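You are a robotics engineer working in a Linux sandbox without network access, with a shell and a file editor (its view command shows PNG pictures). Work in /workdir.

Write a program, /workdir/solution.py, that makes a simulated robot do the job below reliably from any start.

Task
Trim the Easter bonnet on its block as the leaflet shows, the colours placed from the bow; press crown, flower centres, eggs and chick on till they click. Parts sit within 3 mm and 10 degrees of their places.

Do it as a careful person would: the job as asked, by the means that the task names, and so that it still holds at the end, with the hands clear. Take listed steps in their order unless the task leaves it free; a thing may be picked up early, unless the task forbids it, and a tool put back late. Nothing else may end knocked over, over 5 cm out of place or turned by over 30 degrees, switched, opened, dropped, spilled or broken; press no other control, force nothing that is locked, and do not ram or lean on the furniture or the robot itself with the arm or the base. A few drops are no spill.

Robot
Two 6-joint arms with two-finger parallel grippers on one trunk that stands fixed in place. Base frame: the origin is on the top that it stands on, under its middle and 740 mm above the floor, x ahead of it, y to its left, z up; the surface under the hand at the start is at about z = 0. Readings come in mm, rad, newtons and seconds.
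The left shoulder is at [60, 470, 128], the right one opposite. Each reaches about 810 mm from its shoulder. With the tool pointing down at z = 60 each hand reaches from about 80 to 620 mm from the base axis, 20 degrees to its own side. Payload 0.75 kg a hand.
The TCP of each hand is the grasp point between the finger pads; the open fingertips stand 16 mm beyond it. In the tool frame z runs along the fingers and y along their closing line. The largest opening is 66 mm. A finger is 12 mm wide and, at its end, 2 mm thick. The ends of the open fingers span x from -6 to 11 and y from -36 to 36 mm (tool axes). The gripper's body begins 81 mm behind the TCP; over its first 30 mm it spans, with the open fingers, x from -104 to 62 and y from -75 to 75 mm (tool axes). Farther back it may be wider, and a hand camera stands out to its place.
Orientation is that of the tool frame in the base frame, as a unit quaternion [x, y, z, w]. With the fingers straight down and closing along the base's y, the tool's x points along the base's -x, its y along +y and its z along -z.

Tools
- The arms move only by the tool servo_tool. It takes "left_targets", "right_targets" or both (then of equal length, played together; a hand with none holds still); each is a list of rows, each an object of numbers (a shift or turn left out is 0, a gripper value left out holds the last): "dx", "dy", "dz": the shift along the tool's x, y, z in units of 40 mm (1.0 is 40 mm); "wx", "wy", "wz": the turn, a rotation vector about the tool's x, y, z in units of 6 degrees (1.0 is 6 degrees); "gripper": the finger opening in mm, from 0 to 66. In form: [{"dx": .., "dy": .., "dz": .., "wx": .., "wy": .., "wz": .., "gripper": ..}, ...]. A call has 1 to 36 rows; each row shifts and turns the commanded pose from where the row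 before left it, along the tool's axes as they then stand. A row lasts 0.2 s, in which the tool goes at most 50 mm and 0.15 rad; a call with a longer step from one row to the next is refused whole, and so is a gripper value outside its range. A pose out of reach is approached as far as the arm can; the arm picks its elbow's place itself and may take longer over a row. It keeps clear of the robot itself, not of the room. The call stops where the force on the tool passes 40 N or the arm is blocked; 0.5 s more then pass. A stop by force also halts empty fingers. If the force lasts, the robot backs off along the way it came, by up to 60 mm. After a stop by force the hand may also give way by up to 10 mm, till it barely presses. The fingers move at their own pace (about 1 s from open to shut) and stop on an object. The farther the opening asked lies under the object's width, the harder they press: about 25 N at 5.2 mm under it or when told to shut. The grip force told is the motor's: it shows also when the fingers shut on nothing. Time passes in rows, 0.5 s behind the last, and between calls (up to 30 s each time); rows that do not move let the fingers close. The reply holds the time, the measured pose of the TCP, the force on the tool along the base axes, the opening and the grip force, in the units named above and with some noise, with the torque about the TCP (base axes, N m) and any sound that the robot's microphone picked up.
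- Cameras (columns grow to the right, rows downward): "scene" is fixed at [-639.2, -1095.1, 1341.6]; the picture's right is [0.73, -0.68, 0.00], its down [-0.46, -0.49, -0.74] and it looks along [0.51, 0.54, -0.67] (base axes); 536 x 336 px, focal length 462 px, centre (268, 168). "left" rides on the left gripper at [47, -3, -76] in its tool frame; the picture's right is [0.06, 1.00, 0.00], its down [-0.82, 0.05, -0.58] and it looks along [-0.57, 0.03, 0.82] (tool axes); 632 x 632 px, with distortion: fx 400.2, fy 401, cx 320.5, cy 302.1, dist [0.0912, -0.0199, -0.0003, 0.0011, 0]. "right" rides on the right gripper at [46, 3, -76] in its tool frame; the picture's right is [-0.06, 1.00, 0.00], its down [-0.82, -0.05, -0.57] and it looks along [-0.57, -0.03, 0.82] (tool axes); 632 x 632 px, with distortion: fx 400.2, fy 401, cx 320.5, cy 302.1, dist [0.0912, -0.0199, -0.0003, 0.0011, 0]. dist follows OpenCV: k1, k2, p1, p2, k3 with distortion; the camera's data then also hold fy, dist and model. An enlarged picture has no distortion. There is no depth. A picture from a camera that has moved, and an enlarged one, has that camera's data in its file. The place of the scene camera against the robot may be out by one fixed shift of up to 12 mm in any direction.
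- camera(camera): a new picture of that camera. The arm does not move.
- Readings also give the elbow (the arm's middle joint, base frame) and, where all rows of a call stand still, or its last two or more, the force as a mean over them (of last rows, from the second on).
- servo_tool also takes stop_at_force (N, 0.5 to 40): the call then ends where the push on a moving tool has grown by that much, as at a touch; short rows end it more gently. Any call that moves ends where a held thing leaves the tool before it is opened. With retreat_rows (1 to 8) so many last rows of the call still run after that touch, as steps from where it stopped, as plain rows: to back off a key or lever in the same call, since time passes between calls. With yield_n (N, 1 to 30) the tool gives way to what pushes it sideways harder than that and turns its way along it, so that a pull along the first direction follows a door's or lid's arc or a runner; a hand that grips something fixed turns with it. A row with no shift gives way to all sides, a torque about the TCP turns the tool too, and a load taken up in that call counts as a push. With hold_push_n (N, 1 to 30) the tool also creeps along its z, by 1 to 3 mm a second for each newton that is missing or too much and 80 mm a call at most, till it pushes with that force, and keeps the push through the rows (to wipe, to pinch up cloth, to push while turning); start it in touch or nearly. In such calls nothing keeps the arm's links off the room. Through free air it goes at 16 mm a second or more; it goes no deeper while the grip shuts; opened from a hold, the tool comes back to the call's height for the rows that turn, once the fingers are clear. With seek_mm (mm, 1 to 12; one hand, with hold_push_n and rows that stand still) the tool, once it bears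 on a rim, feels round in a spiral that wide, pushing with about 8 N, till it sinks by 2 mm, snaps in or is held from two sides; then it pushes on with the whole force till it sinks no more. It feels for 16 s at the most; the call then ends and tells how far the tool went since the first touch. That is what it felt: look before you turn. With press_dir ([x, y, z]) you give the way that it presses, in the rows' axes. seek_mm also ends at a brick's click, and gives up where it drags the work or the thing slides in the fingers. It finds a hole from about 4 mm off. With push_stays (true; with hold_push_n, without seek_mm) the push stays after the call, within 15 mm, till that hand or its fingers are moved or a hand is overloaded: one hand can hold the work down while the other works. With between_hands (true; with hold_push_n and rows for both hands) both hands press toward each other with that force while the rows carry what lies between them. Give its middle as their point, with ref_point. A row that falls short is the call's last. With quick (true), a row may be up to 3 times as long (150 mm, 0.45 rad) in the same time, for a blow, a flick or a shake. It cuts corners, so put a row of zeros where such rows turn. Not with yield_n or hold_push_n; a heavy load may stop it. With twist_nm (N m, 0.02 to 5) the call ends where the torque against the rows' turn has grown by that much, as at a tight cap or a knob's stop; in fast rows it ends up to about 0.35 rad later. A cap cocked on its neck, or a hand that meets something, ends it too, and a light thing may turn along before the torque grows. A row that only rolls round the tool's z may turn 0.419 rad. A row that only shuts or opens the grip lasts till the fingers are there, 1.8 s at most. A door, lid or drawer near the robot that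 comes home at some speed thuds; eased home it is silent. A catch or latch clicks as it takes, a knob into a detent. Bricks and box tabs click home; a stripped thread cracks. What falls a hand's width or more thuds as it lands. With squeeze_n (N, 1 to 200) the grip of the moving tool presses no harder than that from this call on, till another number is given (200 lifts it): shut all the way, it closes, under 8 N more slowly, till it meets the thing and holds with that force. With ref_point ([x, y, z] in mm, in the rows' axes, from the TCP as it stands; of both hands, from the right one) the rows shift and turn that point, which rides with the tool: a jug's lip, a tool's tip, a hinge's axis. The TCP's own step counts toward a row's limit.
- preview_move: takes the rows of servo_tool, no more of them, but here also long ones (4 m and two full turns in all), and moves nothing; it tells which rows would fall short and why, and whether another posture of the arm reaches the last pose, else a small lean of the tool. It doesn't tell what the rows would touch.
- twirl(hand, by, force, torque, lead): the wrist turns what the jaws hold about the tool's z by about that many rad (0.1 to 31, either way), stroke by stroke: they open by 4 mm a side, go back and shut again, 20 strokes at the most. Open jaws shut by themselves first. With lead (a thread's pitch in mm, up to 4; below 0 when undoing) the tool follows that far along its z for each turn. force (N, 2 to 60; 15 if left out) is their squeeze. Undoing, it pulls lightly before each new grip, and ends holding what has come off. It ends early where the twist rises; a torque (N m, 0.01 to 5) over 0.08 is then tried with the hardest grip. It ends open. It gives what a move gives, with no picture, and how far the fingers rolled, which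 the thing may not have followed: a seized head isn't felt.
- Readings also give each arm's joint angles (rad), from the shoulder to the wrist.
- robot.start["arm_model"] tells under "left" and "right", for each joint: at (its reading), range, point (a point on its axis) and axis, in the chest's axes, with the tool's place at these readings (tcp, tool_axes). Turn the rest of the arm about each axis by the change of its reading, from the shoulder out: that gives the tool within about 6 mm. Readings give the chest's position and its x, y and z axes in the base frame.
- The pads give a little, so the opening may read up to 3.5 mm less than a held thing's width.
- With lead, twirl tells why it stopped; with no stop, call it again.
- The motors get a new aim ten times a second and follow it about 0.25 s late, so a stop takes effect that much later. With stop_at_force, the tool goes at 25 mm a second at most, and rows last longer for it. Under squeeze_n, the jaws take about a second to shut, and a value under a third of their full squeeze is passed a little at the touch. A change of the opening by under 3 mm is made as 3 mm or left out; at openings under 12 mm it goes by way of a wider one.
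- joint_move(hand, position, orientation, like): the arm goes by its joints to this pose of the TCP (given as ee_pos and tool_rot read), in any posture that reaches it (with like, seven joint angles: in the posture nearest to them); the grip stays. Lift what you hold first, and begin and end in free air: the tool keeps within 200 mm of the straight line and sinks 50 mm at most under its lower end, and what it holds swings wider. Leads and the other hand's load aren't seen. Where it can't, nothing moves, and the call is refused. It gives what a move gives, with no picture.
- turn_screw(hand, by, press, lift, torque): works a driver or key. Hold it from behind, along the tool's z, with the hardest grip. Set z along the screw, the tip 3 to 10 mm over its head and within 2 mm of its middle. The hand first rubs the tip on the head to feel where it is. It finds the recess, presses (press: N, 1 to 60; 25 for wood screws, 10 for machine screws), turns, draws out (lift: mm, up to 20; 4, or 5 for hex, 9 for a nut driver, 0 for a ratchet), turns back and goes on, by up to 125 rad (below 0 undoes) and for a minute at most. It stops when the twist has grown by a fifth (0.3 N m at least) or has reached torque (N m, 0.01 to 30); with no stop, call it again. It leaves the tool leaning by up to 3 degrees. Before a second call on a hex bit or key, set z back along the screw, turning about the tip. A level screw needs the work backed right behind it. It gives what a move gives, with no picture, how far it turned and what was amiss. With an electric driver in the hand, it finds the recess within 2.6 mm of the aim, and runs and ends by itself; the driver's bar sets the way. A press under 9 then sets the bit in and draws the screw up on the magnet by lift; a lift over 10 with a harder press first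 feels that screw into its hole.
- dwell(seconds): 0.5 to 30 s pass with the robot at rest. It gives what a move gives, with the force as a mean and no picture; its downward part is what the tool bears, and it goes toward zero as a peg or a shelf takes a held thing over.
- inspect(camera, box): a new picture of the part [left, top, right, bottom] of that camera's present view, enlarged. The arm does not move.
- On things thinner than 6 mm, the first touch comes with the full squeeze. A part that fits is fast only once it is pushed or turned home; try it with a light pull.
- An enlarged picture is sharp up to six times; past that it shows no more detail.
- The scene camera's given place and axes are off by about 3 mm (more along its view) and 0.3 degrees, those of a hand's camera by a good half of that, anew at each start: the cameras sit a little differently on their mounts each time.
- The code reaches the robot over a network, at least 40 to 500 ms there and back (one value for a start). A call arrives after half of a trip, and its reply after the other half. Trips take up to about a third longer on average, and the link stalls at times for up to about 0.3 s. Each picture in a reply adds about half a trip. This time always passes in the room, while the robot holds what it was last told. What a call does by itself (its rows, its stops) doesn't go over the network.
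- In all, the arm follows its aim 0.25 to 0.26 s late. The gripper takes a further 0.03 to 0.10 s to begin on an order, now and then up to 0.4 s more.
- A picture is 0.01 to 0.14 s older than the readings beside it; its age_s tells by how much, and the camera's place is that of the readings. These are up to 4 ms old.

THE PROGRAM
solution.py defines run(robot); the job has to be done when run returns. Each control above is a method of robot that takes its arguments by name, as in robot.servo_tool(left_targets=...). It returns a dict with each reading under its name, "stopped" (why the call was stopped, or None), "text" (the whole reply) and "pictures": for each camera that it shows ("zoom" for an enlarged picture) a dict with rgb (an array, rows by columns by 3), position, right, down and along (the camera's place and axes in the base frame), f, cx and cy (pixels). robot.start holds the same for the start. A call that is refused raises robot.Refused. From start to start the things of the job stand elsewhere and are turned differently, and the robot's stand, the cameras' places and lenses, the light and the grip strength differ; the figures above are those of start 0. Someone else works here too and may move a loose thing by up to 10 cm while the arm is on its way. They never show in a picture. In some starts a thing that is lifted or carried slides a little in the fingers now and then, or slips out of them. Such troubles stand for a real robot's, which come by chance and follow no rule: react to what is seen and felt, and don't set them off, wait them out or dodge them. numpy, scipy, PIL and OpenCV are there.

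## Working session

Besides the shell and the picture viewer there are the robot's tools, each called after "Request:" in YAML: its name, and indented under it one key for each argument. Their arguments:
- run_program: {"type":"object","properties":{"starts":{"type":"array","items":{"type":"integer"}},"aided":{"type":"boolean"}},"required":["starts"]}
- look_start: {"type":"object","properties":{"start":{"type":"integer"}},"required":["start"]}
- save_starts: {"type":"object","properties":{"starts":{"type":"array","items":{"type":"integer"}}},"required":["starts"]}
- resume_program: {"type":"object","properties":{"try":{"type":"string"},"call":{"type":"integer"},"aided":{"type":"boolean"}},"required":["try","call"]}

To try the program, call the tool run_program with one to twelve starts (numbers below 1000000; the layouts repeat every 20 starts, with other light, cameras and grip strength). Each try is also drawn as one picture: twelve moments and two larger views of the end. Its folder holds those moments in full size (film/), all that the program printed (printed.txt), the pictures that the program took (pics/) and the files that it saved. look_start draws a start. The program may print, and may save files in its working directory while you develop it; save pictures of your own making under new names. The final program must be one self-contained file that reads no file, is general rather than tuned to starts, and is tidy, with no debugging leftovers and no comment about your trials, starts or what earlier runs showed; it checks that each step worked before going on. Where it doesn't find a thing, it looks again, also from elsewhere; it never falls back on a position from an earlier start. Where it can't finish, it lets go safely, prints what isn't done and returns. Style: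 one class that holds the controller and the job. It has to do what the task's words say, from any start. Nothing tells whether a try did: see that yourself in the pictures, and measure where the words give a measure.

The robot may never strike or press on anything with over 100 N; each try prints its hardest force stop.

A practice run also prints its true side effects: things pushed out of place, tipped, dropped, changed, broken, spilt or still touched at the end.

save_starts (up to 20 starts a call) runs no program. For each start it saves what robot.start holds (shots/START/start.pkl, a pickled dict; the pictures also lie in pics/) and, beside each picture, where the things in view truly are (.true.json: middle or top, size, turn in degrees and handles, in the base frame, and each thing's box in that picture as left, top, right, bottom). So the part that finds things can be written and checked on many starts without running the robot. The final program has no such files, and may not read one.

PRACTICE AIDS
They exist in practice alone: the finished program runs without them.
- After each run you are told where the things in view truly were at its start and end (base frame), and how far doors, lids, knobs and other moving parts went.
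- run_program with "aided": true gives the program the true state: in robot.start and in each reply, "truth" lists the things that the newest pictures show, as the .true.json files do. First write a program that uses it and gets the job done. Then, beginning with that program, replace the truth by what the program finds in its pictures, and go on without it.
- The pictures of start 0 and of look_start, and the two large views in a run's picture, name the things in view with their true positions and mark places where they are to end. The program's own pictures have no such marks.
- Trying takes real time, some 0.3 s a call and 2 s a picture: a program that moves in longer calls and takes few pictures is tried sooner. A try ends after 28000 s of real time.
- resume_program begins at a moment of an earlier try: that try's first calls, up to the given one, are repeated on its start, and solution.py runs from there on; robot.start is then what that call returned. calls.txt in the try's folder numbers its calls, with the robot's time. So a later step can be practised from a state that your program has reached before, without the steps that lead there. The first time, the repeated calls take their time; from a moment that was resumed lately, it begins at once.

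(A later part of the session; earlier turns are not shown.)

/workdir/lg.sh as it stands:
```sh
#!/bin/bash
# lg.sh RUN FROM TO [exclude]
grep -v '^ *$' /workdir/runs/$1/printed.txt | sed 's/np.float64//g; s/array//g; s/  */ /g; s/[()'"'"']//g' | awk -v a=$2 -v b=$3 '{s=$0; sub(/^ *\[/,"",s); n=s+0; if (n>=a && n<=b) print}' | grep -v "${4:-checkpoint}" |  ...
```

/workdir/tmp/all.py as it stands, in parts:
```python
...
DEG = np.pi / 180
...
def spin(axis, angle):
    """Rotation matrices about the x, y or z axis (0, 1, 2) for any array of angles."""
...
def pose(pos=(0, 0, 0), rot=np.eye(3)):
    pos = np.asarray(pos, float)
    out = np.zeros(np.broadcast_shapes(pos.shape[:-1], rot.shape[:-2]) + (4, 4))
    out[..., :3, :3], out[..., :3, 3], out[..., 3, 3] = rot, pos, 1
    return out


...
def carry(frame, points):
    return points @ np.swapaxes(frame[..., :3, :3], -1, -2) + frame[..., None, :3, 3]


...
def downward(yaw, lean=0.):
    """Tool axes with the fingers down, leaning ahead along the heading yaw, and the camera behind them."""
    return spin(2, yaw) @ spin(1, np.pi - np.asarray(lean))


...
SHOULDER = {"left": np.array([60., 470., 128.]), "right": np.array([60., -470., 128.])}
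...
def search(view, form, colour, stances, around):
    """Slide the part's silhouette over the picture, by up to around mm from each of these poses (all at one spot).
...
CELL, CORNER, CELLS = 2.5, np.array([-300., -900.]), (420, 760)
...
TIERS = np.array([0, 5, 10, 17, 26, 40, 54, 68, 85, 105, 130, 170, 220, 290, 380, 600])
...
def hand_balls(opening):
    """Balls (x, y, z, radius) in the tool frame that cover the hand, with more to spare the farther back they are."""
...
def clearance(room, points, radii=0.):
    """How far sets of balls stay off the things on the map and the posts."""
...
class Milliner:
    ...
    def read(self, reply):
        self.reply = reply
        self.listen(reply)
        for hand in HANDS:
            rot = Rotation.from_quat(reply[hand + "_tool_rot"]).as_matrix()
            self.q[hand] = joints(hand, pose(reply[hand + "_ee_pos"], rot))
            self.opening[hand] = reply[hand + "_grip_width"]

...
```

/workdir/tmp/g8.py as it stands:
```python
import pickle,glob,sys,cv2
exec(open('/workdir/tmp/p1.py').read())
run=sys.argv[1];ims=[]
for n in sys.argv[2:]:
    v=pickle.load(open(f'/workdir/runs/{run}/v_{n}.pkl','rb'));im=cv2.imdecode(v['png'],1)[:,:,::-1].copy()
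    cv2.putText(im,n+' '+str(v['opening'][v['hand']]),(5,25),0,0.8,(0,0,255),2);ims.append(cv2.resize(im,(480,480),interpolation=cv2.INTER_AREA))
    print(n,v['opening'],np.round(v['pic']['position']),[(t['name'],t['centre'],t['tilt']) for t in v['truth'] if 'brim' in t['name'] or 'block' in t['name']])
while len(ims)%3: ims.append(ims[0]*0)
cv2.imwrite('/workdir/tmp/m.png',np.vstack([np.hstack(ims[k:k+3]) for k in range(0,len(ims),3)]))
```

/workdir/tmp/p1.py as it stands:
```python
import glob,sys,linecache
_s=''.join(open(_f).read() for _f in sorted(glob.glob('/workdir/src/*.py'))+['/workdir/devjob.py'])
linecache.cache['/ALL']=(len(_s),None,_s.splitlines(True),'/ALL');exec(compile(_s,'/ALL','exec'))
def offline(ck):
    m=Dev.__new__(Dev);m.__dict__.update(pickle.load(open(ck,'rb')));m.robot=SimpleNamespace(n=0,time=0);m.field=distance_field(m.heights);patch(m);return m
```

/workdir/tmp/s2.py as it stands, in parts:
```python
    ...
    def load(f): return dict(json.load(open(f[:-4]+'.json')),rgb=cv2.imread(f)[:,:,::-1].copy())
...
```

```bash
cd /workdir; W=220 ./lg.sh 058_start10 54 135 'route\|THING' | head -70; cat tmp/g7.py
```

```text
[54 144s r] checkpoint survey
[54 144s r] in_place brim [-61.63 212.87 -39.99 -0.27 0.09 2.23]
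[54 144s r] move brim, straw, None brim, straw 2.5 left True 0.29 0.0 [243.69 448.21 13.16] 0.29
[57 179s l] refit brim 0.96 0.95 [-0.84 0.04 -0.42 0.48 0.3 0.07] 0.85 0
[59 184s l] settled 0 [-0.17 -0.12 -0.28]
[60 184s l] refit brim 0.93 0.98 [-0.31 0.11 0.1 0.06 -0.23 0.15] 0.54 0
[63 189s l] refit brim 0.9 0.99 [ 2.65 -4.16 -0.81 1.55 0.35 -0.54] 0.47 2
[64 191s l] gripped brim -0.13 46.5 26.7 [ 1.11 -0.15 -0.21]
[66 193s l] hold 0.86 0.98 [ 0.46 -0.46 -0.48 1.6 0.06 0.11] 46.5
[68 199s l] searched
[68 199s l] hold 0.62 0.89 [-14.94 5.76 -1.25 1.14 -19.18 -0.6 ] 46.5
[71 204s l] hold 0.86 0.89 [ 0.02 -0.38 -0.44 0.64 -0.28 1.93] 46.5
[75 213s l] settled 2 [ 0.14 -0.11 -0.11]
[78 216s l] hold 0.92 0.9 [ 0.6 -0.08 -1.28 0.42 0.8 -1.5 ] 46.5
[78 216s l] entered [-0.51 0.06 3.48 -0.26 -0.3 1.79] [1.3, 0.4, 12.9]
 [79] TEXT [stopped in row 10 left hand: the force on the tool passed its limit at 42 N the readings are from after the stop; the commanded pose is now the measured one] [stops so far]
[79 218s l] MISHAP stopped in row 10 left hand: the force on the tool passed its limit at 42 N the readings are from after the stop; the commanded pose is now the measured one brim, straw [299.39 231.31 82.6 ] @ play:118
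[82 223s l] searched
[82 223s l] hold 0.3 0.9 [-13.66 -3.79 -3.47 -0.2 0.87 1.02] 46.5
[85 231s l] hold 0.67 0.9 [ 0.79 0.31 -0.63 -1.72 -0.7 -2.68] 46.5
[88 234s l] hold 0.74 0.9 [ 0.11 0.01 -0.56 0.19 0.48 -0.36] 46.5
[91 241s l] settled 1 [-0.15 -0.33 -0.53]
[94 244s l] hold 0.71 0.9 [-0.91 -0.05 -0.28 0.09 0.58 -0.35] 46.5
[94 244s l] entered [ 0.34 0.48 2.06 -1.06 -0.15 0.58] [0.8, 1.2, 11.7]
 [95] TEXT [stopped in row 9 left hand: the force on the tool passed its limit at 41 N the readings are from after the stop; the commanded pose is now the measured one] [stops so far]
[95 246s l] MISHAP stopped in row 9 left hand: the force on the tool passed its limit at 41 N the readings are from after the stop; the commanded pose is now the measured one brim, straw [291.95 216.99 80.44] @ play:1182
[98 251s l] searched
[98 251s l] hold 0.5 0.9 [ 8.22 -0.38 -5.09 0.11 -10.22 -1.87] 46.5
[101 255s l] searched
[101 255s l] hold 0.54 0.91 [-0.96 -4.97 1.27 -0.77 1.46 0.01] 46.5
[104 259s l] hold 0.88 0.91 [ 0.9 0.23 0.07 -0.81 0.6 -1.28] 46.5
[107 265s l] settled 1 [-0.42 -0.19 -0.7 ]
[110 268s l] hold 0.73 0.91 [-0.21 0.59 -0.03 -0.18 -0.18 -1.68] 46.5
[110 268s l] entered [ 0.25 -0.49 4.82 -0.16 -0.34 1.36] [-1.0, 3.7, 17.6]
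 [112] TEXT [stopped in row 25 left hand: the held thing left the tool; the commanded pose is now the measured one] [stops so far]
[112 277s l] MISHAP stopped in row 25 left hand: the held thing left the tool; the commanded pose is now the measured one brim, straw [274.34 448.47 74.48] @ play:1182 < follow:1200 < travel:1303 < put:1804 < set_down:18
[121 302s l] inspect block, wood 0.88 0.98 0.86 [305.05 235.66 33.08] 0 -0.8
[123 306s l] sweep brim, straw brim, 0.94, [283., 449., 12.], 0
[128 322s l] inspect brim, straw 0.98 0.95 0.94 [282.83 448.89 12.68] 0 -0.52
[128 322s l] in_place brim [-22.1 213.07 -40.11 -0.1 -0.06 7.29]
[128 322s l] move brim, straw, None brim, straw 1.93 left True 0.07 0.0 [282.83 448.89 12.68] 0.12
[130 328s l] refit brim 0.94 0.96 [ 0.01 -0.28 0.27 0.35 0.42 0.24] 0.84 0
[134 339s l] settled 2 [-0.01 -0.12 0.25]
[135 339s l] refit brim 0.95 0.98 [ 0.42 0.26 0.12 -0.05 0.16 0.15] 0.54 1
exec(open('/workdir/tmp/crop.py').read())
import os
ims=[]
for run,ns in (('058_start1',(153,156)),('058_start1',(158,161)),('058_start1',(166,173)),('058_start1',(186,190)),('058_start10',(323,325)),('058_start10',(322,324)),('058_start10',(322,325))):
    if not all(os.path.exists(f'/workdir/runs/{run}/v_{n}.pkl') for n in ns): continue
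    V=[loadv(run,n) for n in ns];m=V[0][0];egg=next(t for t in m.things if t.sort==('egg','lime'));place=middle('egg',egg.frame)
    for mode in (0,1):
        vs=[altered(v) for _,v in V]
        if mode:
            for v in vs:
                for t in m.things:
                    if t.kind=='leaf': v.label[(cv2.dilate(silhouette(v,SHAPES['leaf'],t.frame),np.ones((9,9)))>0)&(v.label==LABEL['green'])]=LABEL['straw']
        f=examine(vs,egg.sort,np.r_[place[:2],2],28,tumbled=True)
        print(run,ns,mode,f and (round(f.share,2),round(f.filled,2),round(f.quality,2),middle('egg',f.frame).round(1),round(tilt(f.frame)/DEG),round(heading(f.frame[:3,2])/DEG)),[(t['name'],t['centre'],t['tilt']) for t in V[0][1].truth if 'egg' in t['name'] and norm(t['centre']-place)<30])
        if f:
            for v in vs: ims.append(txt(crop(v,place,40,200,draw(v,[(SHAPES['egg'],f.frame)])),(v.n,mode)))
    for v in V: ims.append(crop(v[1],place,40,200,np.uint8(np.dstack([v[1].label==LABEL['green'],v[1].label==LABEL['lime'],v[1].label==LABEL['dark']])*200)))
grid(ims,6)
```

```bash
cd /workdir; for s in 17 3; do echo == $s; grep -a MISHAP runs/058_start$s/printed.txt | sed 's/np.float64//g; s/array//g; s/  */ /g' | cut -c1-330; done
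```

```text
== 17
[273 661s l] MISHAP stopped in row 12 (left hand): the held thing left the tool; the commanded pose is now the measured one ('large', 'pink') [229.56 190.31 91.58] @ play:1182 < follow:1200 < travel:1303 < slip_on:1851 < deliver:1962 < advance:1975 < attempt:2008
[366 882s l] MISHAP stopped in row 12 (left hand): the held thing left the tool; the commanded pose is now the measured one ('large', 'lilac') [446.41 123.43 95.31] @ play:1182 < follow:1200 < travel:1303 < slip_on:1851 < deliver:1962 < advance:1975 < attempt:2008
[829 2031s l] MISHAP it found no way there; nothing moved None [198.19 429.72 84.34] @ _answer:53 < call:67 < call:2037 < jump:1313 < travel:1302 < pick:1752 < fetch:1948 < advance:1979 < attempt:2008
[854 2095s l] MISHAP it found no way there; nothing moved None [197.7 430.93 84.83] @ _answer:53 < call:67 < call:2037 < jump:1313 < travel:1302 < pick:1752 < fetch:1948 < advance:1979 < attempt:2008
[877 2147s l] MISHAP it found no way there; nothing moved None [198.69 430.32 84.94] @ _answer:53 < call:67 < call:2037 < jump:1313 < travel:1302 < nudge:1783 < fetch:1946 < advance:1979 < attempt:2008
[939 2322s l] MISHAP it found no way there; nothing moved None [198.68 430.12 84.33] @ _answer:53 < call:67 < call:2037 < jump:1313 < travel:1302 < pick:1752 < fetch:1948 < advance:1979 < attempt:2008
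[956 2371s l] MISHAP the arm didn't get there None [195.61 430.4 106.66] @ travel:1306 < look_at:1419 < inspect:1450 < locate:1495 < fetch:1936 < advance:1979 < attempt:2008
[986 2437s l] MISHAP it found no way there; nothing moved None [197.89 430.13 84.83] @ _answer:53 < call:67 < call:2037 < jump:1313 < travel:1302 < nudge:1783 < fetch:1946 < advance:1979 < attempt:2008
== 3
[256 526s l] MISHAP stopped in row 3 (left hand): the held thing left the tool; the commanded pose is now the measured one ('leaf', 'green') [266.42 -62.67 79.74] @ play:1182 < follow:1200 < travel:1303 < slip_on:1851 < deliver:1962 < advance:1975 < attempt:2008
[601 1162s l] MISHAP stopped in row 9 (left hand): the held thing left the tool; the commanded pose is now the measured one ('small', 'pink') [195.31 25.74 76.99] @ play:1182 < follow:1200 < travel:1303 < slip_on:1851 < deliver:1962 < advance:1975 < attempt:2008
```

```bash
cd /workdir; W=200 ./lg.sh 058_start17 790 1040 'route\|THING\|settled\|hold\|bonnet' | head -90; python tmp/g8.py 058_start10 66 68 71 78 82 94
```

```text
[791 1958s l] put 0.08 [ 1.17 -1.12 0.1 -0.85 -0.3 0.09]
[794 1964s l] plan [ inf inf 25.65 25.74 25.86]
[794 1964s l] in_place centre [ -46.36 -211.94 -51.91 -0.16 0.11 0.47]
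[794 1964s l] move centre, gold, 200 centre, gold 1.12 left True 0.0 0.2 [336.16 149.02 12. ] 0.0
[796 1971s l] refit centre 0.95 0.94 [-0.49 -0.53 0.07 0.11 -0.38 0.11] 0.98 0
[801 1981s l] refit centre 0.93 0.96 [-0.08 0.01 -0.61 -0.04 -0.05 0.24] 0.99 0
[804 1985s l] refit centre 0.92 0.98 [ 0.03 0.25 -0.32 0.04 0.14 0.46] 0.99 0
[805 1987s l] gripped centre 0.51 15.1 28.0 [-1.16 0.31 0.11]
[812 2000s l] below small, white 1.0
[817 2009s l] searched
[817 2009s l] entered [ 0.78 0. -0.21 -0.68 -1.9 0.4 ] [1.2, 1.0, 2.7]
[819 2012s l] lowered 0.45 [-0.01 0.16 0.45 -0.79 -2.13 0.4 ] [-1.2, 0.5, 11.5]
 [821] TEXT [heard: snap] [heard]
[821 2014s l] press [-0.1 0.2 -1.1] [-2.4, 0.3, 15.7]
[824 2020s l] DONE centre, gold, 200
[824 2020s l] checkpoint 
 [827] TEXT ["left hand out of reach, approached as far as the arm can: row 19 row 19: the arm would meet the robots body; short by 1.0 mm and 0.07 rad"] []
 [828] TEXT ["left hand out of reach, approached as far as the arm can: row 1 row 1: the arm would meet the robots body; short by 0.0 mm and 0.052 rad"] []
[829 2031s l] inspect centre, gold 0.83 0.98 0.81 [201.44 430.13 6.58] 93 -1.8
[829 2031s l] in_place centre [-79.67 45.54 -44.75 -28.45 88.31 4.87]
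[829 2031s l] plan [ inf inf 20.49 21.09 20.83]
[829 2031s l] move centre, gold, 320 centre, gold 20.49 left False 3.34 86.0 [201.44 430.13 6.58] 93.34
[829 2031s l] MISHAP it found no way there; nothing moved None [198.19 429.72 84.34] @ _answer:53 < call:67 < call:2037 < jump:1313 < travel:1302 < pick:1752 < fetch:1948 < advance:1979 < attempt:2008
[830 2042s l] in_place centre [-79.67 45.54 -44.75 -28.45 88.31 4.87]
[830 2042s l] plan [ inf inf 20.78 21.36 21.08]
[830 2042s l] move centre, gold, 320 centre, gold 20.78 left False 3.34 86.0 [201.44 430.13 6.58] 93.34
[834 2058s l] refit centre 0.83 0.97 [-0.53 -0.55 -0.46 0.38 -0.95 0.77] 0.99 92
 [835] TEXT ["left hand out of reach, approached as far as the arm can: row 1 row 1: the arm would meet the robots body; short by 3.0 mm and 0.0 rad"] []
 [837] TEXT ["left hand out of reach, approached as far as the arm can: row 1 row 1: the arm would meet the robots body; short by 11.0 mm and 0.0 rad"] []
[844 2068s l] refit centre 0.85 0.98 [ 0.03 0.48 -0.57 0.36 -0.97 0.32] 0.99 91
[846 2076s l] not down 44.9
 [847] TEXT [left hand out of reach, approached as far as the arm can: row 3 row 3: joint 5 at its end 1 is at the shoulder; short by 23.0 mm and 0.0 rad] []
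 [852] TEXT ["left hand out of reach, approached as far as the arm can: row 18 row 18: the arm would meet the robots body; short by 1.0 mm and 0.052 rad"] []
 [853] TEXT ["left hand out of reach, approached as far as the arm can: row 1 row 1: the arm would meet the robots body; short by 0.0 mm and 0.052 rad"] []
[854 2095s l] inspect centre, gold 0.88 0.97 0.84 [201.44 430.06 8.01] 83 -0.31
[854 2095s l] in_place centre [-79.59 45.47 -45.56 -25.43 78.08 5.11]
[854 2095s l] plan [ inf inf 20.79 21.3 21.14]
[854 2095s l] move centre, gold, 320 centre, gold 20.79 left False 0.0 86.0 [201.44 430.06 8.01] 82.62
[854 2095s l] MISHAP it found no way there; nothing moved None [197.7 430.93 84.83] @ _answer:53 < call:67 < call:2037 < jump:1313 < travel:1302 < pick:1752 < fetch:1948 < advance:1979 < attempt:2008
[855 2103s l] in_place centre [-79.59 45.47 -45.56 -25.43 78.08 5.11]
[855 2103s l] plan [ inf inf 25.38 26.04 25.71]
[855 2103s l] move centre, gold, 320 centre, gold 25.38 left False 12.0 86.0 [201.44 430.06 8.01] 82.62
[858 2115s l] refit centre 0.96 0.96 [-0.03 0.1 -0.94 -0.4 0.95 -0.79] 0.99 84
 [859] TEXT ["left hand out of reach, approached as far as the arm can: row 3 row 3: the arm would meet the robots body; short by 7.0 mm and 0.0 rad"] []
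 [860] TEXT ["left hand out of reach, approached as far as the arm can: row 3 row 3: the arm would meet the robots body; short by 3.0 mm and 0.0 rad"] []
 [861] TEXT ["left hand out of reach, approached as far as the arm can: row 1 row 1: the arm would meet the robots body; short by 5.0 mm and 0.0 rad"] []
 [863] TEXT ["left hand out of reach, approached as far as the arm can: row 1 row 1: the arm would meet the robots body; short by 6.0 mm and 0.0 rad"] []
 [864] TEXT ["left hand out of reach, approached as far as the arm can: row 1 row 1: the arm would meet the robots body; short by 5.0 mm and 0.0 rad"] []
[868 2125s l] refit centre 0.96 0.97 [ 0.01 -0.14 -0. -0.72 1.74 0.51] 0.99 86
[870 2132s l] not down 38.06
 [871] TEXT [left hand out of reach, approached as far as the arm can: row 9 row 9: joint 5 at its end 1 is at the shoulder; short by 6.0 mm and 0.0 rad] []
 [875] TEXT ["left hand out of reach, approached as far as the arm can: row 19 row 19: the arm would meet the robots body; short by 0.0 mm and 0.07 rad"] []
 [876] TEXT ["left hand out of reach, approached as far as the arm can: row 1 row 1: the arm would meet the robots body; short by 0.0 mm and 0.052 rad"] []
[877 2147s l] inspect centre, gold 0.84 0.97 0.81 [201.42 429.93 8.27] 83 0.03
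[877 2147s l] in_place centre [-79.61 45.28 -45.17 -25.96 78.55 5.18]
[877 2147s l] plan [ inf inf 25.37 25.97 25.72]
[877 2147s l] move centre, gold, 320 centre, gold 25.37 left False 6.76 86.0 [201.42 429.93 8.27] 83.24
[877 2147s l] nudge -21.87 [201.42 429.93 8.27] left [-54. -93.53 0. ] 0.0
[877 2147s l] MISHAP it found no way there; nothing moved None [198.69 430.32 84.94] @ _answer:53 < call:67 < call:2037 < jump:1313 < travel:1302 < nudge:1783 < fetch:1946 < advance:1979 < attempt:200
[878 2158s l] in_place centre [-79.61 45.28 -45.17 -25.96 78.55 5.18]
[878 2158s l] plan [ inf inf 25.37 25.97 25.72]
[878 2158s l] move centre, gold, 320 centre, gold 25.37 left False 6.76 86.0 [201.42 429.93 8.27] 83.24
[878 2158s l] nudge -20.45 [201.42 429.93 8.27] left [ -27.95 -104.32 0. ] 25.0
 [885] TEXT ["left hand out of reach, approached as far as the arm can: row 15 row 15: the arm would meet the robots body; short by 4.0 mm and 0.0 rad"] []
[896 2212s l] sweep centre, gold centre, 0.88, [203., 430., 11.], 137
 [899] TEXT ["left hand out of reach, approached as far as the arm can: row 2 row 2: the arm would meet the robots body; short by 7.0 mm and 0.017 rad"] []
[901 2225s l] inspect centre, gold 0.85 0.97 0.8 [201.48 430.1 7.74] 86 -0.2
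[901 2225s l] in_place centre [-79.61 45.46 -45.04 -34.13 78.81 -3.31]
[901 2225s l] plan [ inf inf 25.34 26.02 25.7 ]
[901 2225s l] move centre, gold, 320 centre, gold 25.34 left False 3.57 86.0 [201.48 430.1 7.74] 86.43
[901 2225s l] nudge -20.66 [201.48 430.1 7.74] left [ 0. -37. 0.] 25.0
 [903] TEXT ["left hand out of reach, approached as far as the arm can: row 36 row 36: the arm would meet the robots body; short by 13.0 mm and 0.0 rad"] []
[918 2279s l] inspect centre, gold 0.96 0.97 0.93 [201.11 429.85 7.11] 88 -0.86
[918 2279s l] in_place centre [-80.06 45.37 -45.4 -32.38 80.93 -2.11]
[918 2279s l] plan [ inf inf 25.5 26.21 25.87]
[918 2279s l] move centre, gold, 320 centre, gold 25.5 left False 2.27 86.0 [201.11 429.85 7.11] 87.73
 [919] TEXT ["left hand out of reach, approached as far as the arm can: row 20 row 20: the arm would meet the robots body; short by 0.0 mm and 0.052 rad"] []
[920 2289s l] refit centre 0.86 0.98 [ 0.19 0.28 -0.14 0.07 -0.14 0.02] 0.99 88
 [922] TEXT ["left hand out of reach, approached as far as the arm can: row 4 row 4: the arm would meet the robots body; short by 3.0 mm and 0.0 rad"] []
 [923] TEXT ["left hand out of reach, approached as far as the arm can: row 1 row 1: the arm would meet the robots body; short by 6.0 mm and 0.0 rad"] []
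 [925] TEXT ["left hand out of reach, approached as far as the arm can: row 1 row 1: the arm would meet the robots body; short by 5.0 mm and 0.0 rad"] []
 [926] TEXT ["left hand out of reach, approached as far as the arm can: row 1 row 1: the arm would meet the robots body; short by 6.0 mm and 0.0 rad"] []
 [927] TEXT ["left hand out of reach, approached as far as the arm can: row 1 row 1: the arm would meet the robots body; short by 5.0 mm and 0.0 rad"] []
 [928] TEXT ["left hand out of reach, approached as far as the arm can: row 1 row 1: the arm would meet the robots body; short by 6.0 mm and 0.0 rad"] []
[930 2301s l] refit centre 0.84 0.98 [-0.18 0.08 0.25 0.12 -0.15 -0.05] 0.99 87
[932 2306s l] not down 26.61
 [937] TEXT ["left hand out of reach, approached as far as the arm can: row 26 row 26: the arm would meet the robots body; short by 0.0 mm and 0.07 rad"] []
 [938] TEXT ["left hand out of reach, approached as far as the arm can: row 1 row 1: the arm would meet the robots body; short by 1.0 mm and 0.07 rad"] []
[939 2322s l] inspect centre, gold 0.94 0.97 0.91 [201.47 429.93 7.36] 85 -0.65
[939 2322s l] in_place centre [-79.64 45.39 -45.65 -25.55 80.81 5.28]
66 {'left': 46.5, 'right': 66.1} [199. 450. 125.] [('wooden hat block', [302.0, 232.0, 34.0], 0), ('bonnet brim', [241.0, 446.0, 42.0], 0)]
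68 {'left': 46.5, 'right': 66.1} [256. 242. 188.] [('wooden hat block', [302.0, 232.0, 34.0], 0), ('bonnet brim', [297.0, 233.0, 102.0], 25)]
71 {'left': 46.5, 'right': 66.1} [275. 229. 190.] [('wooden hat block', [302.0, 232.0, 34.0], 0), ('bonnet brim', [287.0, 229.0, 94.0], 5)]
78 {'left': 46.5, 'right': 66.1} [273. 227. 173.] [('wooden hat block', [302.0, 232.0, 34.0], 0), ('bonnet brim', [287.0, 229.0, 78.0], 7)]
82 {'left': 46.5, 'right': 66.1} [273. 229. 206.] [('wooden hat block', [302.0, 232.0, 34.0], 0), ('bonnet brim', [288.0, 229.0, 111.0], 14)]
94 {'left': 46.5, 'right': 66.1} [277. 200. 173.] [('wooden hat block', [302.0, 232.0, 34.0], 0), ('bonnet brim', [282.0, 210.0, 76.0], 12)]
```

View /workdir/tmp/m.png

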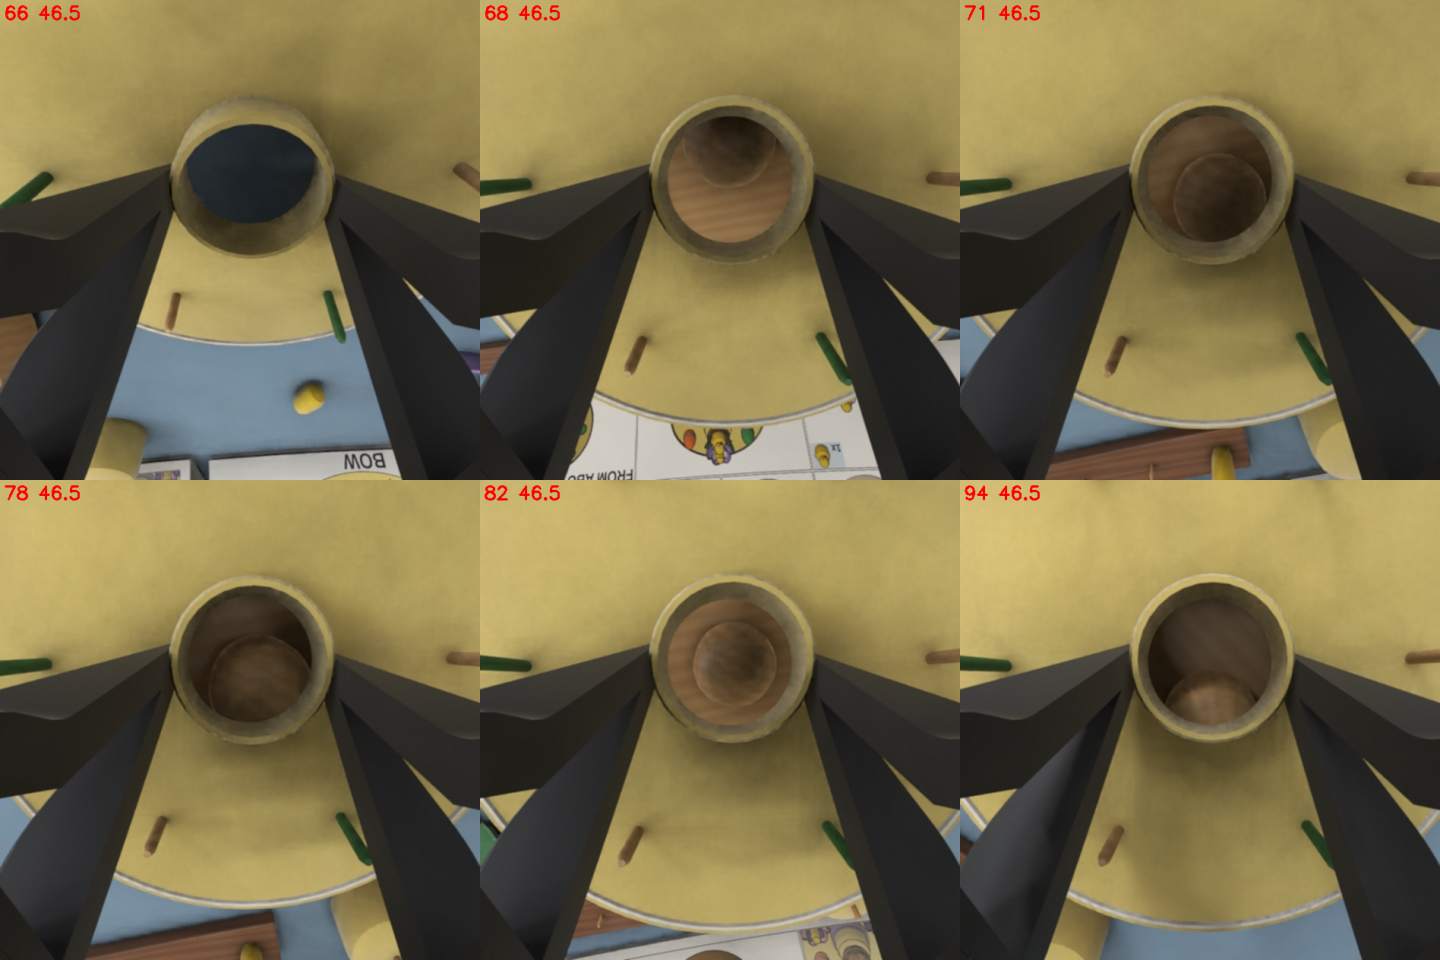

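```bash
cd /workdir; ls -d runs/06* runs/059*; cat exp/h4.py; for d in $(ls -d runs/06* | tail -1); do head -c 5000 $d/printed.txt; done
```

```text
runs/059_start0
runs/059_start6
runs/060_start0
runs/061_start0
runs/062_start6
runs/063_start6
runs/064_start6
def run(robot):
    m=Dev(robot,'/workdir/runs/058_start6/ck_472.pkl');h=m.hand
    step=m.undone()[0];th=m.next_part(step);mv=m.plan(th,step)
    def watch(tag,n=7):
        t0=m.reply['time_s'];o=[]
        neutral=lambda q:gap(m.command[h],links(h,q+SAG*gravity(h,q))[0])[2]
        o.append(f"0:{neutral(m.q[h]):.1f}")
        for _ in range(n):
            r=robot.camera(camera=h) if False else robot.dwell(seconds=0.5);m.read(r);o.append(f"{r['time_s']-t0:.1f}:{neutral(m.q[h]):.1f}")
        print(tag,round(m.reply[h+'_ee_pos'][2],1),*o,((joints(h,m.command[h])-m.q[h]-SAG*gravity(h,m.q[h]))*1000).round())
    for back in (0,40,80):
        tool=shifted(mv.tool,UP*45-unit((mv.tool[:3,3]-SHOULDER[h])*[1,1,0])*back)
        m.travel(m.near(tool));watch('travel');print(m.q[h])
        m.sink(11);watch('sink');m.sink(-11,11);watch('up fast');m.shift(np.outer([0.3,0.25,0.2,0.15,0.1],-UP*11));watch('down');m.sink(-11,1);watch('up slow');m.sink(11,1);watch('down slow');m.relax();watch('relax')
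    print(' '*3100)
travel 77.2 0:1.7 1.0:1.6 2.1:1.4 3.2:1.3 4.2:1.0 5.3:0.9 6.4:0.8 7.4:0.6 [  2.   6. -15.  -3.  11.   0.]
[-1.06  0.93  0.63  0.17  1.18  2.67]
sink 70.0 0:-3.7 1.0:-3.6 2.1:-3.5 3.1:-3.5 4.2:-3.3 5.3:-3.3 6.3:-3.2 7.4:-3.2 [ 3.  4.  2. -4.  0. -5.]
up fast 75.3 0:3.9 1.0:3.4 2.1:3.3 3.2:3.1 4.2:2.9 5.3:2.9 6.3:2.7 7.4:2.5 [  2.   5. -19.  -3.  13.   1.]
down 70.2 0:-3.4 1.0:-3.4 2.1:-3.4 3.1:-3.4 4.2:-3.4 5.3:-3.4 6.3:-3.5 7.4:-3.5 [ 1.  7. -4.  1.  8. -7.]
up slow 74.9 0:5.5 1.1:5.1 2.2:4.8 3.2:4.4 4.3:4.0 5.3:3.7 6.4:3.2 7.4:2.9 [  1.   8. -26.  -3.  17.   1.]
down slow 68.9 0:-2.1 1.1:-2.1 2.1:-2.1 3.2:-2.1 4.3:-2.1 5.3:-2.1 6.4:-2.1 7.4:-2.1 [  0.  11. -17.   0.  16.  -6.]
relax 67.2 0:2.1 1.1:2.1 2.1:2.0 3.2:1.9 4.2:1.9 5.3:1.8 6.3:1.7 7.4:1.6 [ 0. -1. -4. -5.  7. -0.]
travel 76.0 0:3.4 1.1:3.1 2.1:2.8 3.2:2.6 4.2:2.3 5.3:2.1 6.4:1.9 7.4:1.7 [-1. -1. -4. -1.  7. -6.]
[-1.06  0.72  1.04  0.19  1.    2.63]
sink 70.3 0:-4.6 1.0:-4.4 2.1:-4.2 3.2:-4.0 4.2:-3.9 5.3:-3.8 6.3:-3.7 7.4:-3.6 [ -1.   7.  -2.   0.   3. -11.]
up fast 74.2 0:6.1 1.1:5.7 2.2:5.4 3.2:5.0 4.3:4.8 5.3:4.5 6.4:4.0 7.4:3.6 [ -1.   2. -15.  -2.   8.  -5.]
down 71.3 0:-5.7 1.1:-5.3 2.2:-5.2 3.2:-5.0 4.3:-4.9 5.3:-4.8 6.4:-4.7 7.4:-4.6 [ -1.   9.  -3.   2.   3. -11.]
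up slow 77.2 0:2.9 1.1:2.6 2.1:2.2 3.2:1.9 4.2:1.5 5.3:1.0 6.4:0.7 7.4:0.5 [ -1.   4. -10.  -2.   6.  -3.]
down slow 74.5 0:-9.6 1.1:-9.3 2.2:-9.1 3.3:-8.9 4.3:-8.6 5.4:-8.3 6.5:-8.1 7.5:-7.9 [-0. 10.  4. -0.  2. -7.]
relax 74.7 0:0.0 1.1:0.0 2.1:-0.1 3.2:-0.1 4.2:-0.1 5.3:-0.1 6.3:-0.1 7.4:-0.2 [-1.  1. -0. -0. -2. -3.]
travel 78.8 0:-0.5 1.1:-0.6 2.1:-0.7 3.2:-0.9 4.2:-1.0 5.3:-1.1 6.3:-1.2 7.4:-1.2 [ -1.   8. -13.  -2.  12.  -6.]
[-1.06  0.56  1.32  0.21  0.88  2.59]
sink 75.4 0:-11.1 1.0:-10.8 2.1:-10.3 3.1:-10.0 4.2:-9.6 5.3:-9.3 6.3:-9.0 7.4:-8.8 [-0. 15. -1. -0.  6. -7.]
up fast 76.5 0:3.6 1.0:3.3 2.1:3.0 3.2:2.7 4.2:2.4 5.3:1.7 6.3:1.5 7.4:1.2 [ -1.   4. -11.   1.   6.  -0.]
down 75.3 0:-10.3 1.0:-10.0 2.1:-9.7 3.1:-9.5 4.2:-9.1 5.2:-9.1 6.3:-8.9 7.4:-8.7 [-1. 15. -1.  2.  4. -8.]
up slow 78.5 0:0.4 1.1:0.2 2.1:0.0 3.2:-0.2 4.3:-0.4 5.3:-0.5 6.4:-0.7 7.4:-0.9 [-1.  4. -5. -1.  8. -1.]
down slow 74.6 0:-10.2 1.1:-9.6 2.2:-9.3 3.2:-8.8 4.3:-8.6 5.3:-8.4 6.4:-8.3 7.4:-8.0 [-0. 13.  0.  1.  5. -7.]
relax 74.3 0:0.6 1.1:0.6 2.1:0.6 3.2:0.5 4.2:0.5 5.3:0.4 6.4:0.4 7.4:0.3 [ 0.  1. -3. -4.  2.  0.]
                                                                                                                                                                                                                                                                                                                                                                                                                                                                                                                                                                                                                                                                                                                                                                                                                                                                                                                                                                                                                                                                                                                                                                                                                                                                                                                                   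                                                                                                                                                                                                                                                                                                                                                                                                                                                                                                                                                                                                                                                                                                                                                                                                                                                                                                                                                                                                                                                                                                                                                                                                                                                                                                                                                                                                 
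```

```bash
cd /workdir; cat exp/h3.py; for d in runs/060_start0 runs/061_start0; do head -c 2500 $d/printed.txt | sed 's/   */ /g'; done; cat tmp/p2.py
```

```text
import re
def run(robot):
    m=Dev(robot);m.hand=h='right';m.jump(lookout(h,*HOME));out=[]
    def rows(tools):
        c=m.command[h];R=[]
        for t in tools:
            s=gap(inv(c)@t,pose());c=t;R.append(dict(zip(("dx","dy","dz","wx","wy","wz"),(s/ROW_UNITS).tolist())))
        return R
    k=0
    for b in (10,100):
      for z in (15,30,70):
        for lean,side in ((-23,0),(0,0),(23,0),(0,20)):
            if b==100 and (z!=15 or side): continue
            line=[]
            for roll in range(-150,151,30):
                rot=spin(2,b*DEG)@spin(0,side*DEG)@downward(0,lean*DEG)@spin(2,roll*DEG)
                P=lambda d:pose(SHOULDER[h]*[1,1,0]+spin(2,b*DEG)@[d,0,z],rot)
                mid=pose(P(300)[:3,3]+UP*100,spin(2,b*DEG)@downward(0,0)@spin(2,roll*DEG/2))
                ds=np.arange(280,80,-6)
                r=robot.preview_move(right_targets=rows([mid]+[P(d) for d in ds]))
                if k<2: print(r['text'][:700],[x for x in r]);k+=1
                f=re.search(r'row (\d+): ([^;]*); short by ([\d.]+)',r['text'])
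                out.append((b,z,lean,side,roll,r['text']))
                line.append('-' if not f else f"{ds[int(f[1])-2]+float(f[3]):.0f}{'b' if 'body' in f[2] else 'j'}")
            print(b,z,lean,side,*line)
    pickle.dump(out,open('out.pkl','wb'))
[303 0s r] in_place leaf [ -5.67 -472.99 -43.66 -0.61 -0.39 7.32]
[303 0s r] move (('leaf', 'green'), 320) ('leaf', 'green') 3.46 right True 0.39 0.17 [ 236. -434.4 6.15] 0.61
 305 travel pick pos [ 226. -439.1 73.7] aim-neutral [ 0.4 0.3 -0.6] [1.0, 1.3, 0.9] 66.0 q [ 0.25 -0.48 0. 2.57 -0.07 1.09 -1.38]
[306 633s r] refit leaf 0.94 0.99 [ 1.42 -1.1 0.15 0.45 0.42 -0.09] 0.99 0
 307 glide settle pos [ 226.9 -439.5 48.2] aim-neutral [0.6 0.3 0.4] [1.0, -0.6, -1.6] 66.0 q [ 0.24 -0.4 0. 2.62 -0.07 0.97 -1.39]
 308 settle pick pos [ 227.9 -438.9 38.6] aim-neutral [-2.9 -0.9 -3. ] [0.9, -1.8, 2.2] 66.0 q [ 0.24 -0.38 0. 2.63 -0.07 0.92 -1.38]
 309 settle pick pos [ 226.7 -439.1 37.7] aim-neutral [-2.2 -0.7 -3. ] [0.6, 0.2, 0.8] 66.0 q [ 0.25 -0.38 0. 2.64 -0.07 0.91 -1.38]
[309 640s r] settled 1 [ 0.53 0.26 -0.27]
[310 640s r] refit leaf 0.9 0.99 [ 0.56 0.05 0.11 0.08 -0.05 0.03] 1.0 0
 311 sink lower pos [ 226.7 -439.2 28.6] aim-neutral [-2.3 -0.6 -8.2] [1.0, -0.4, 3.6] 65.9 q [ 0.25 -0.35 0. 2.66 -0.07 0.86 -1.38]
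 312 sink lower pos [ 226.6 -439.2 28.5] aim-neutral [ -2.2 -0.6 -11.1] [1.6, 0.0, 4.5] 65.8 q [ 0.25 -0.35 0. 2.66 -0.07 0.86 -1.38]
 313 glide relax pos [ 224.2 -439.9 34.8] aim-neutral [ 2.4 0.7 -6.3] [2.5, -0.2, -6.3] 65.5 q [ 0.25 -0.37 0. 2.65 -0.07 0.9 -1.38]
[313 644s r] not down 5.27
 314 rise fetch pos [ 224.2 -441.2 77.9] aim-neutral [ 0.7 0.2 -8. ] [0.4, 0.1, 1.0] 66.0 q [ 0.25 -0.49 0. 2.56 -0.07 1.11 -1.38]
 315 travel look_at pos [ 226.4 -463.6 108.1] aim-neutral [ 1.5 -0.4 -7.9] [0.7, 0.5, -0.6] 66.0 q [ 0.11 -0.54 0. 2.48 -0.06 1.25 -1.35]
 318 travel look_at pos [ 241.3 -422.2 108.6] aim-neutral [ 1.5 -0.2 -8.1] [-0.2, 0.5, -1.5] 66.0 q [ 0.29 -0.26 0. 2.29 -0.03 1.42 1.44]
[319 659s r] inspect ('leaf', 'green') 0.73 0.99 0.72 [ 236.68 -434.7 4.93] 1 -1.36
[319 659s r] in_place leaf [ -5.03 -473.33 -44.89 -1. -0.04 7.23]
[319 659s r] move (('leaf', 'green'), 320) ('leaf', 'green') 3.63 right True 12.0 0.17 [ 236.68 -434.7 4.93] 0.84
 320 travel pick pos [ 231.2 -444.8 84.3] aim-neutral [ 0. -0.5 -9.3] [2.5, 0.5, 1.3] 66.0 q [ 0.44 -0.44 0. 2.53 -0.27 1.17 2.04]
[321 663s r] refit leaf 0.92 0.99 [ 0.38 0.69 1.06 0.3 -0.05 -0.04] 1.0 1
 322 glide settle pos [ 231.6 -444.6 60.1] aim-neutral [-0.1 0.4 -8.9] [2.2, -0.5, 0.4] 66.0 q [ 0.44 -0.38 0. 2.58 -0.29 1.0right hand would fall short: row 27, 28, 29, 30, 31, 32, 33, 34, 35 (row 27: the arm would meet the robot's body; short by 6.0 mm and 0.0 rad; no clear posture reaches the last pose from here) ['stopped', 'text', 'right hand would fall short', 'truth', 'pictures']
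right hand would fall short: row 25, 26, 27, 28, 29, 30, 31, 32, 33, 34, 35 (row 25: the arm would meet the robot's body; short by 8.0 mm and 0.0 rad; no clear posture reaches the last pose from here) ['stopped', 'text', 'right hand would fall short', 'truth', 'pictures']
10 15 -23 0 136b 150b 152b 155b 142b 119b 138b 150b 152b 155b 140b
10 15 0 0 159b 174b 173b 178b 165b 152b 160b 174b 173b 177b 164b
10 15 23 0 256b 213b 221b 219b 193b 202b 198b 211b 219b 222b 251b
10 15 0 20 286j 179b 182b 172b 167b 163b 157b 177b 182b 171b 175b
10 30 -23 0 136b 149b 152b 154b 142b 122b 136b 147b 152b 155b 140b
10 30 0 0 159b 174b 173b 178b 165b 138b 160b 174b 173b 177b 164b
10 30 23 0 243b 210b 217b 215b 193b 201b 195b 209b 216b 215b 240b
10 30 0 20 284j 171b 171b 172b 164b 137b 157b 171b 171b 171b 163b
10 70 -23 0 133b 142b 150b 152b 144b 126b 137b 147b 151b 150b 138b
10 70 0 0 142b 153b 160b 161b 148b 126b 144b 155b 161b 161b 146b
10 70 23 0 169b 181b 181b 186b 164b 134b 164b 182b 181b 185b 183b
10 70 0 20 257j 157b 159b 159b 145b 124b 148b 157b 159b 158b 141b
100 15 -23 0 126b 153b 152b 156b 140b 116b 129b 153b 152b 156b 138b
100 15 0 0 152b 179b 188b 184b 162b 167b 161b 177b 188b 185b 162b
100 15 23 0 254b 215b 221b 218b 194b 203b 197b 210b 220b 221b 242b
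__name__='x';exec(open('/workdir/tmp/lay.py').read())
Dev.note=lambda s,*w:None
Dev.save=lambda s,*w:None
for s in map(int,sys.argv[1:]):
    m=offline(f'/workdir/tmp/ck{s}.pkl');out=[];n=0;t0=time.time()
    for t in m.things:
        if t.known==LOST: out.append(f'MISSING {t.sort}');t.frame=standing(m.free_spots(t)[0],0)
        t.known=SURE
    for step in STEPS:
        for k in range(8):
            th=m.next_part(step);mv=m.plan(th,step)
            if k==7: out.append(f'STUCK {step}');th=[t for t in m.things if t.sort==step[0] and not t.step][0];m.tick_off(th,step);break
            if mv.cost>90:
                tk={h:round(v[2].min(),1) for h,v in m.takings(th,th.frame).items()}
                try:
                    h,a,b=m.plan_nudge(th);d=gap(b,a)[:3]
                    out.append(f'NUDGE {step[0]} via {th.sort} {middle(th.kind,th.frame).round()} tilt {tilt(th.frame)/DEG:.0f} {tk} {h} {d.round()} lean {lean_of(a)/DEG:.0f}')
                    th.frame=shifted(th.frame,unit(d)*(norm(d)-7));th.frame=shifted(th.frame,-UP*levels(th.kind,th.frame).min())
                except RuntimeError as e:
                    out.append(f'INF {step[0]} via {th.sort} {middle(th.kind,th.frame).round()} tilt {tilt(th.frame)/DEG:.0f} {tk}');th.frame=standing(m.free_spots(th)[0],0)
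                continue
            n+=1;m.hand=mv.hand
            if mv.cost>26: out.append(f'high {th.sort} {mv.cost:.0f} {middle(th.kind,th.frame).round()}')
            th.frame=mv.goal
            if mv.seating: m.tick_off(th,step);m.the('block').known=SURE;break
    print(s,'moves',n,'%.0fs'%(time.time()-t0),*out,sep='\n    ' if out else ' ',flush=True)
```

```bash
cd /workdir; cat > tmp/o3.py <<'E'
exec(open('/workdir/tmp/p1.py').read())
import re
out=pickle.load(open('runs/061_start0/out.pkl','rb'));ds=np.arange(280,80,-6);h='right';D=[]
for b,z,lean,side,roll,text in out:
    f=re.search(r'row (\d+): ([^;]*); short by ([\d.]+)',text)
    if f and 'body' in f[2]: D.append((b,z,lean,side,roll,ds[int(f[1])-2]+float(f[3])))
d=np.arange(100,330,2.)
for R,H in [(62,170),(90,170),(100,170),(110,170),(90,200),(100,200),(100,150),(110,150),(115,140),(120,130),(105,180)]:
    room=SimpleNamespace(field=np.full((len(TIERS),*CELLS),250,np.float32),posts=np.array([[*SHOULDER[h][:2],R,H,-np.inf]]));E=[]
    for b,z,lean,side,roll,lim in D:
        rot=spin(2,b*DEG)@spin(0,side*DEG)@downward(0,lean*DEG)@spin(2,roll*DEG)
        T=pose(SHOULDER[h]*[1,1,0]+np.c_[d,0*d,0*d+z]@spin(2,b*DEG).T,rot);B=hand_balls(40)
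        free=clearance(room,carry(T,B[:,:3]),B[:,3]);E.append(d[np.argmax(free>0)]-lim)
    E=np.array(E);A=np.array(D)
    print(R,H,np.percentile(E,[0,5,25,50,75,100]).round(),[ (l,z,int(E[(A[:,2]==l)&(A[:,1]==z)].min()),int(np.median(E[(A[:,2]==l)&(A[:,1]==z)]))) for l in (-23,0,23) for z in (15,70)])
E
python tmp/o3.py
```

```text
62 170 [-56. -53. -40. -31. -16.  45.] [(-23, 15, -56, -42), (-23, 70, -52, -41), (0, 15, -53, -36), (0, 70, -33, -16), (23, 15, -42, -29), (23, 70, -16, -4)]
90 170 [-28. -24. -12.  -2.  12.  75.] [(-23, 15, -28, -16), (-23, 70, -24, -17), (0, 15, -21, -7), (0, 70, -1, 13), (23, 15, -12, 0), (23, 70, 14, 24)]
100 170 [-18. -14.  -2.   8.  23.  85.] [(-23, 15, -18, -6), (-23, 70, -14, -7), (0, 15, -9, 3), (0, 70, 11, 23), (23, 15, -2, 9), (23, 70, 24, 34)]
110 170 [-8. -4.  8. 18. 33. 95.] [(-23, 15, -8, 4), (-23, 70, -4, 3), (0, 15, 1, 13), (0, 70, 21, 33), (23, 15, 8, 19), (23, 70, 34, 44)]
90 200 [-28. -24. -11.   3.  14.  75.] [(-23, 15, -28, -16), (-23, 70, -24, -14), (0, 15, -21, -7), (0, 70, -1, 13), (23, 15, -12, 5), (23, 70, 14, 28)]
100 200 [-18. -14.  -1.  13.  25.  85.] [(-23, 15, -18, -6), (-23, 70, -14, -4), (0, 15, -9, 3), (0, 70, 11, 23), (23, 15, -2, 15), (23, 70, 24, 38)]
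100 150 [-18. -16.  -4.   4.  16.  83.] [(-23, 15, -18, -6), (-23, 70, -17, -12), (0, 15, -9, 2), (0, 70, 4, 18), (23, 15, -12, 0), (23, 70, 24, 30)]
110 150 [-8. -6.  6. 14. 26. 93.] [(-23, 15, -8, 4), (-23, 70, -7, 0), (0, 15, 1, 12), (0, 70, 14, 28), (23, 15, -2, 10), (23, 70, 34, 40)]
115 140 [-2.  0. 10. 18. 30. 87.] [(-23, 15, -2, 9), (-23, 70, -1, 2), (0, 15, 7, 18), (0, 70, 20, 30), (23, 15, 4, 14), (23, 70, 40, 46)]
120 130 [ 2.  4. 15. 21. 29. 93.] [(-23, 15, 2, 11), (-23, 70, 3, 8), (0, 15, 13, 22), (0, 70, 17, 27), (23, 15, 8, 19), (23, 70, 44, 50)]
105 180 [-12.  -8.   3.  16.  29.  91.] [(-23, 15, -12, -1), (-23, 70, -8, -1), (0, 15, -3, 8), (0, 70, 17, 28), (23, 15, 4, 18), (23, 70, 30, 42)]
```

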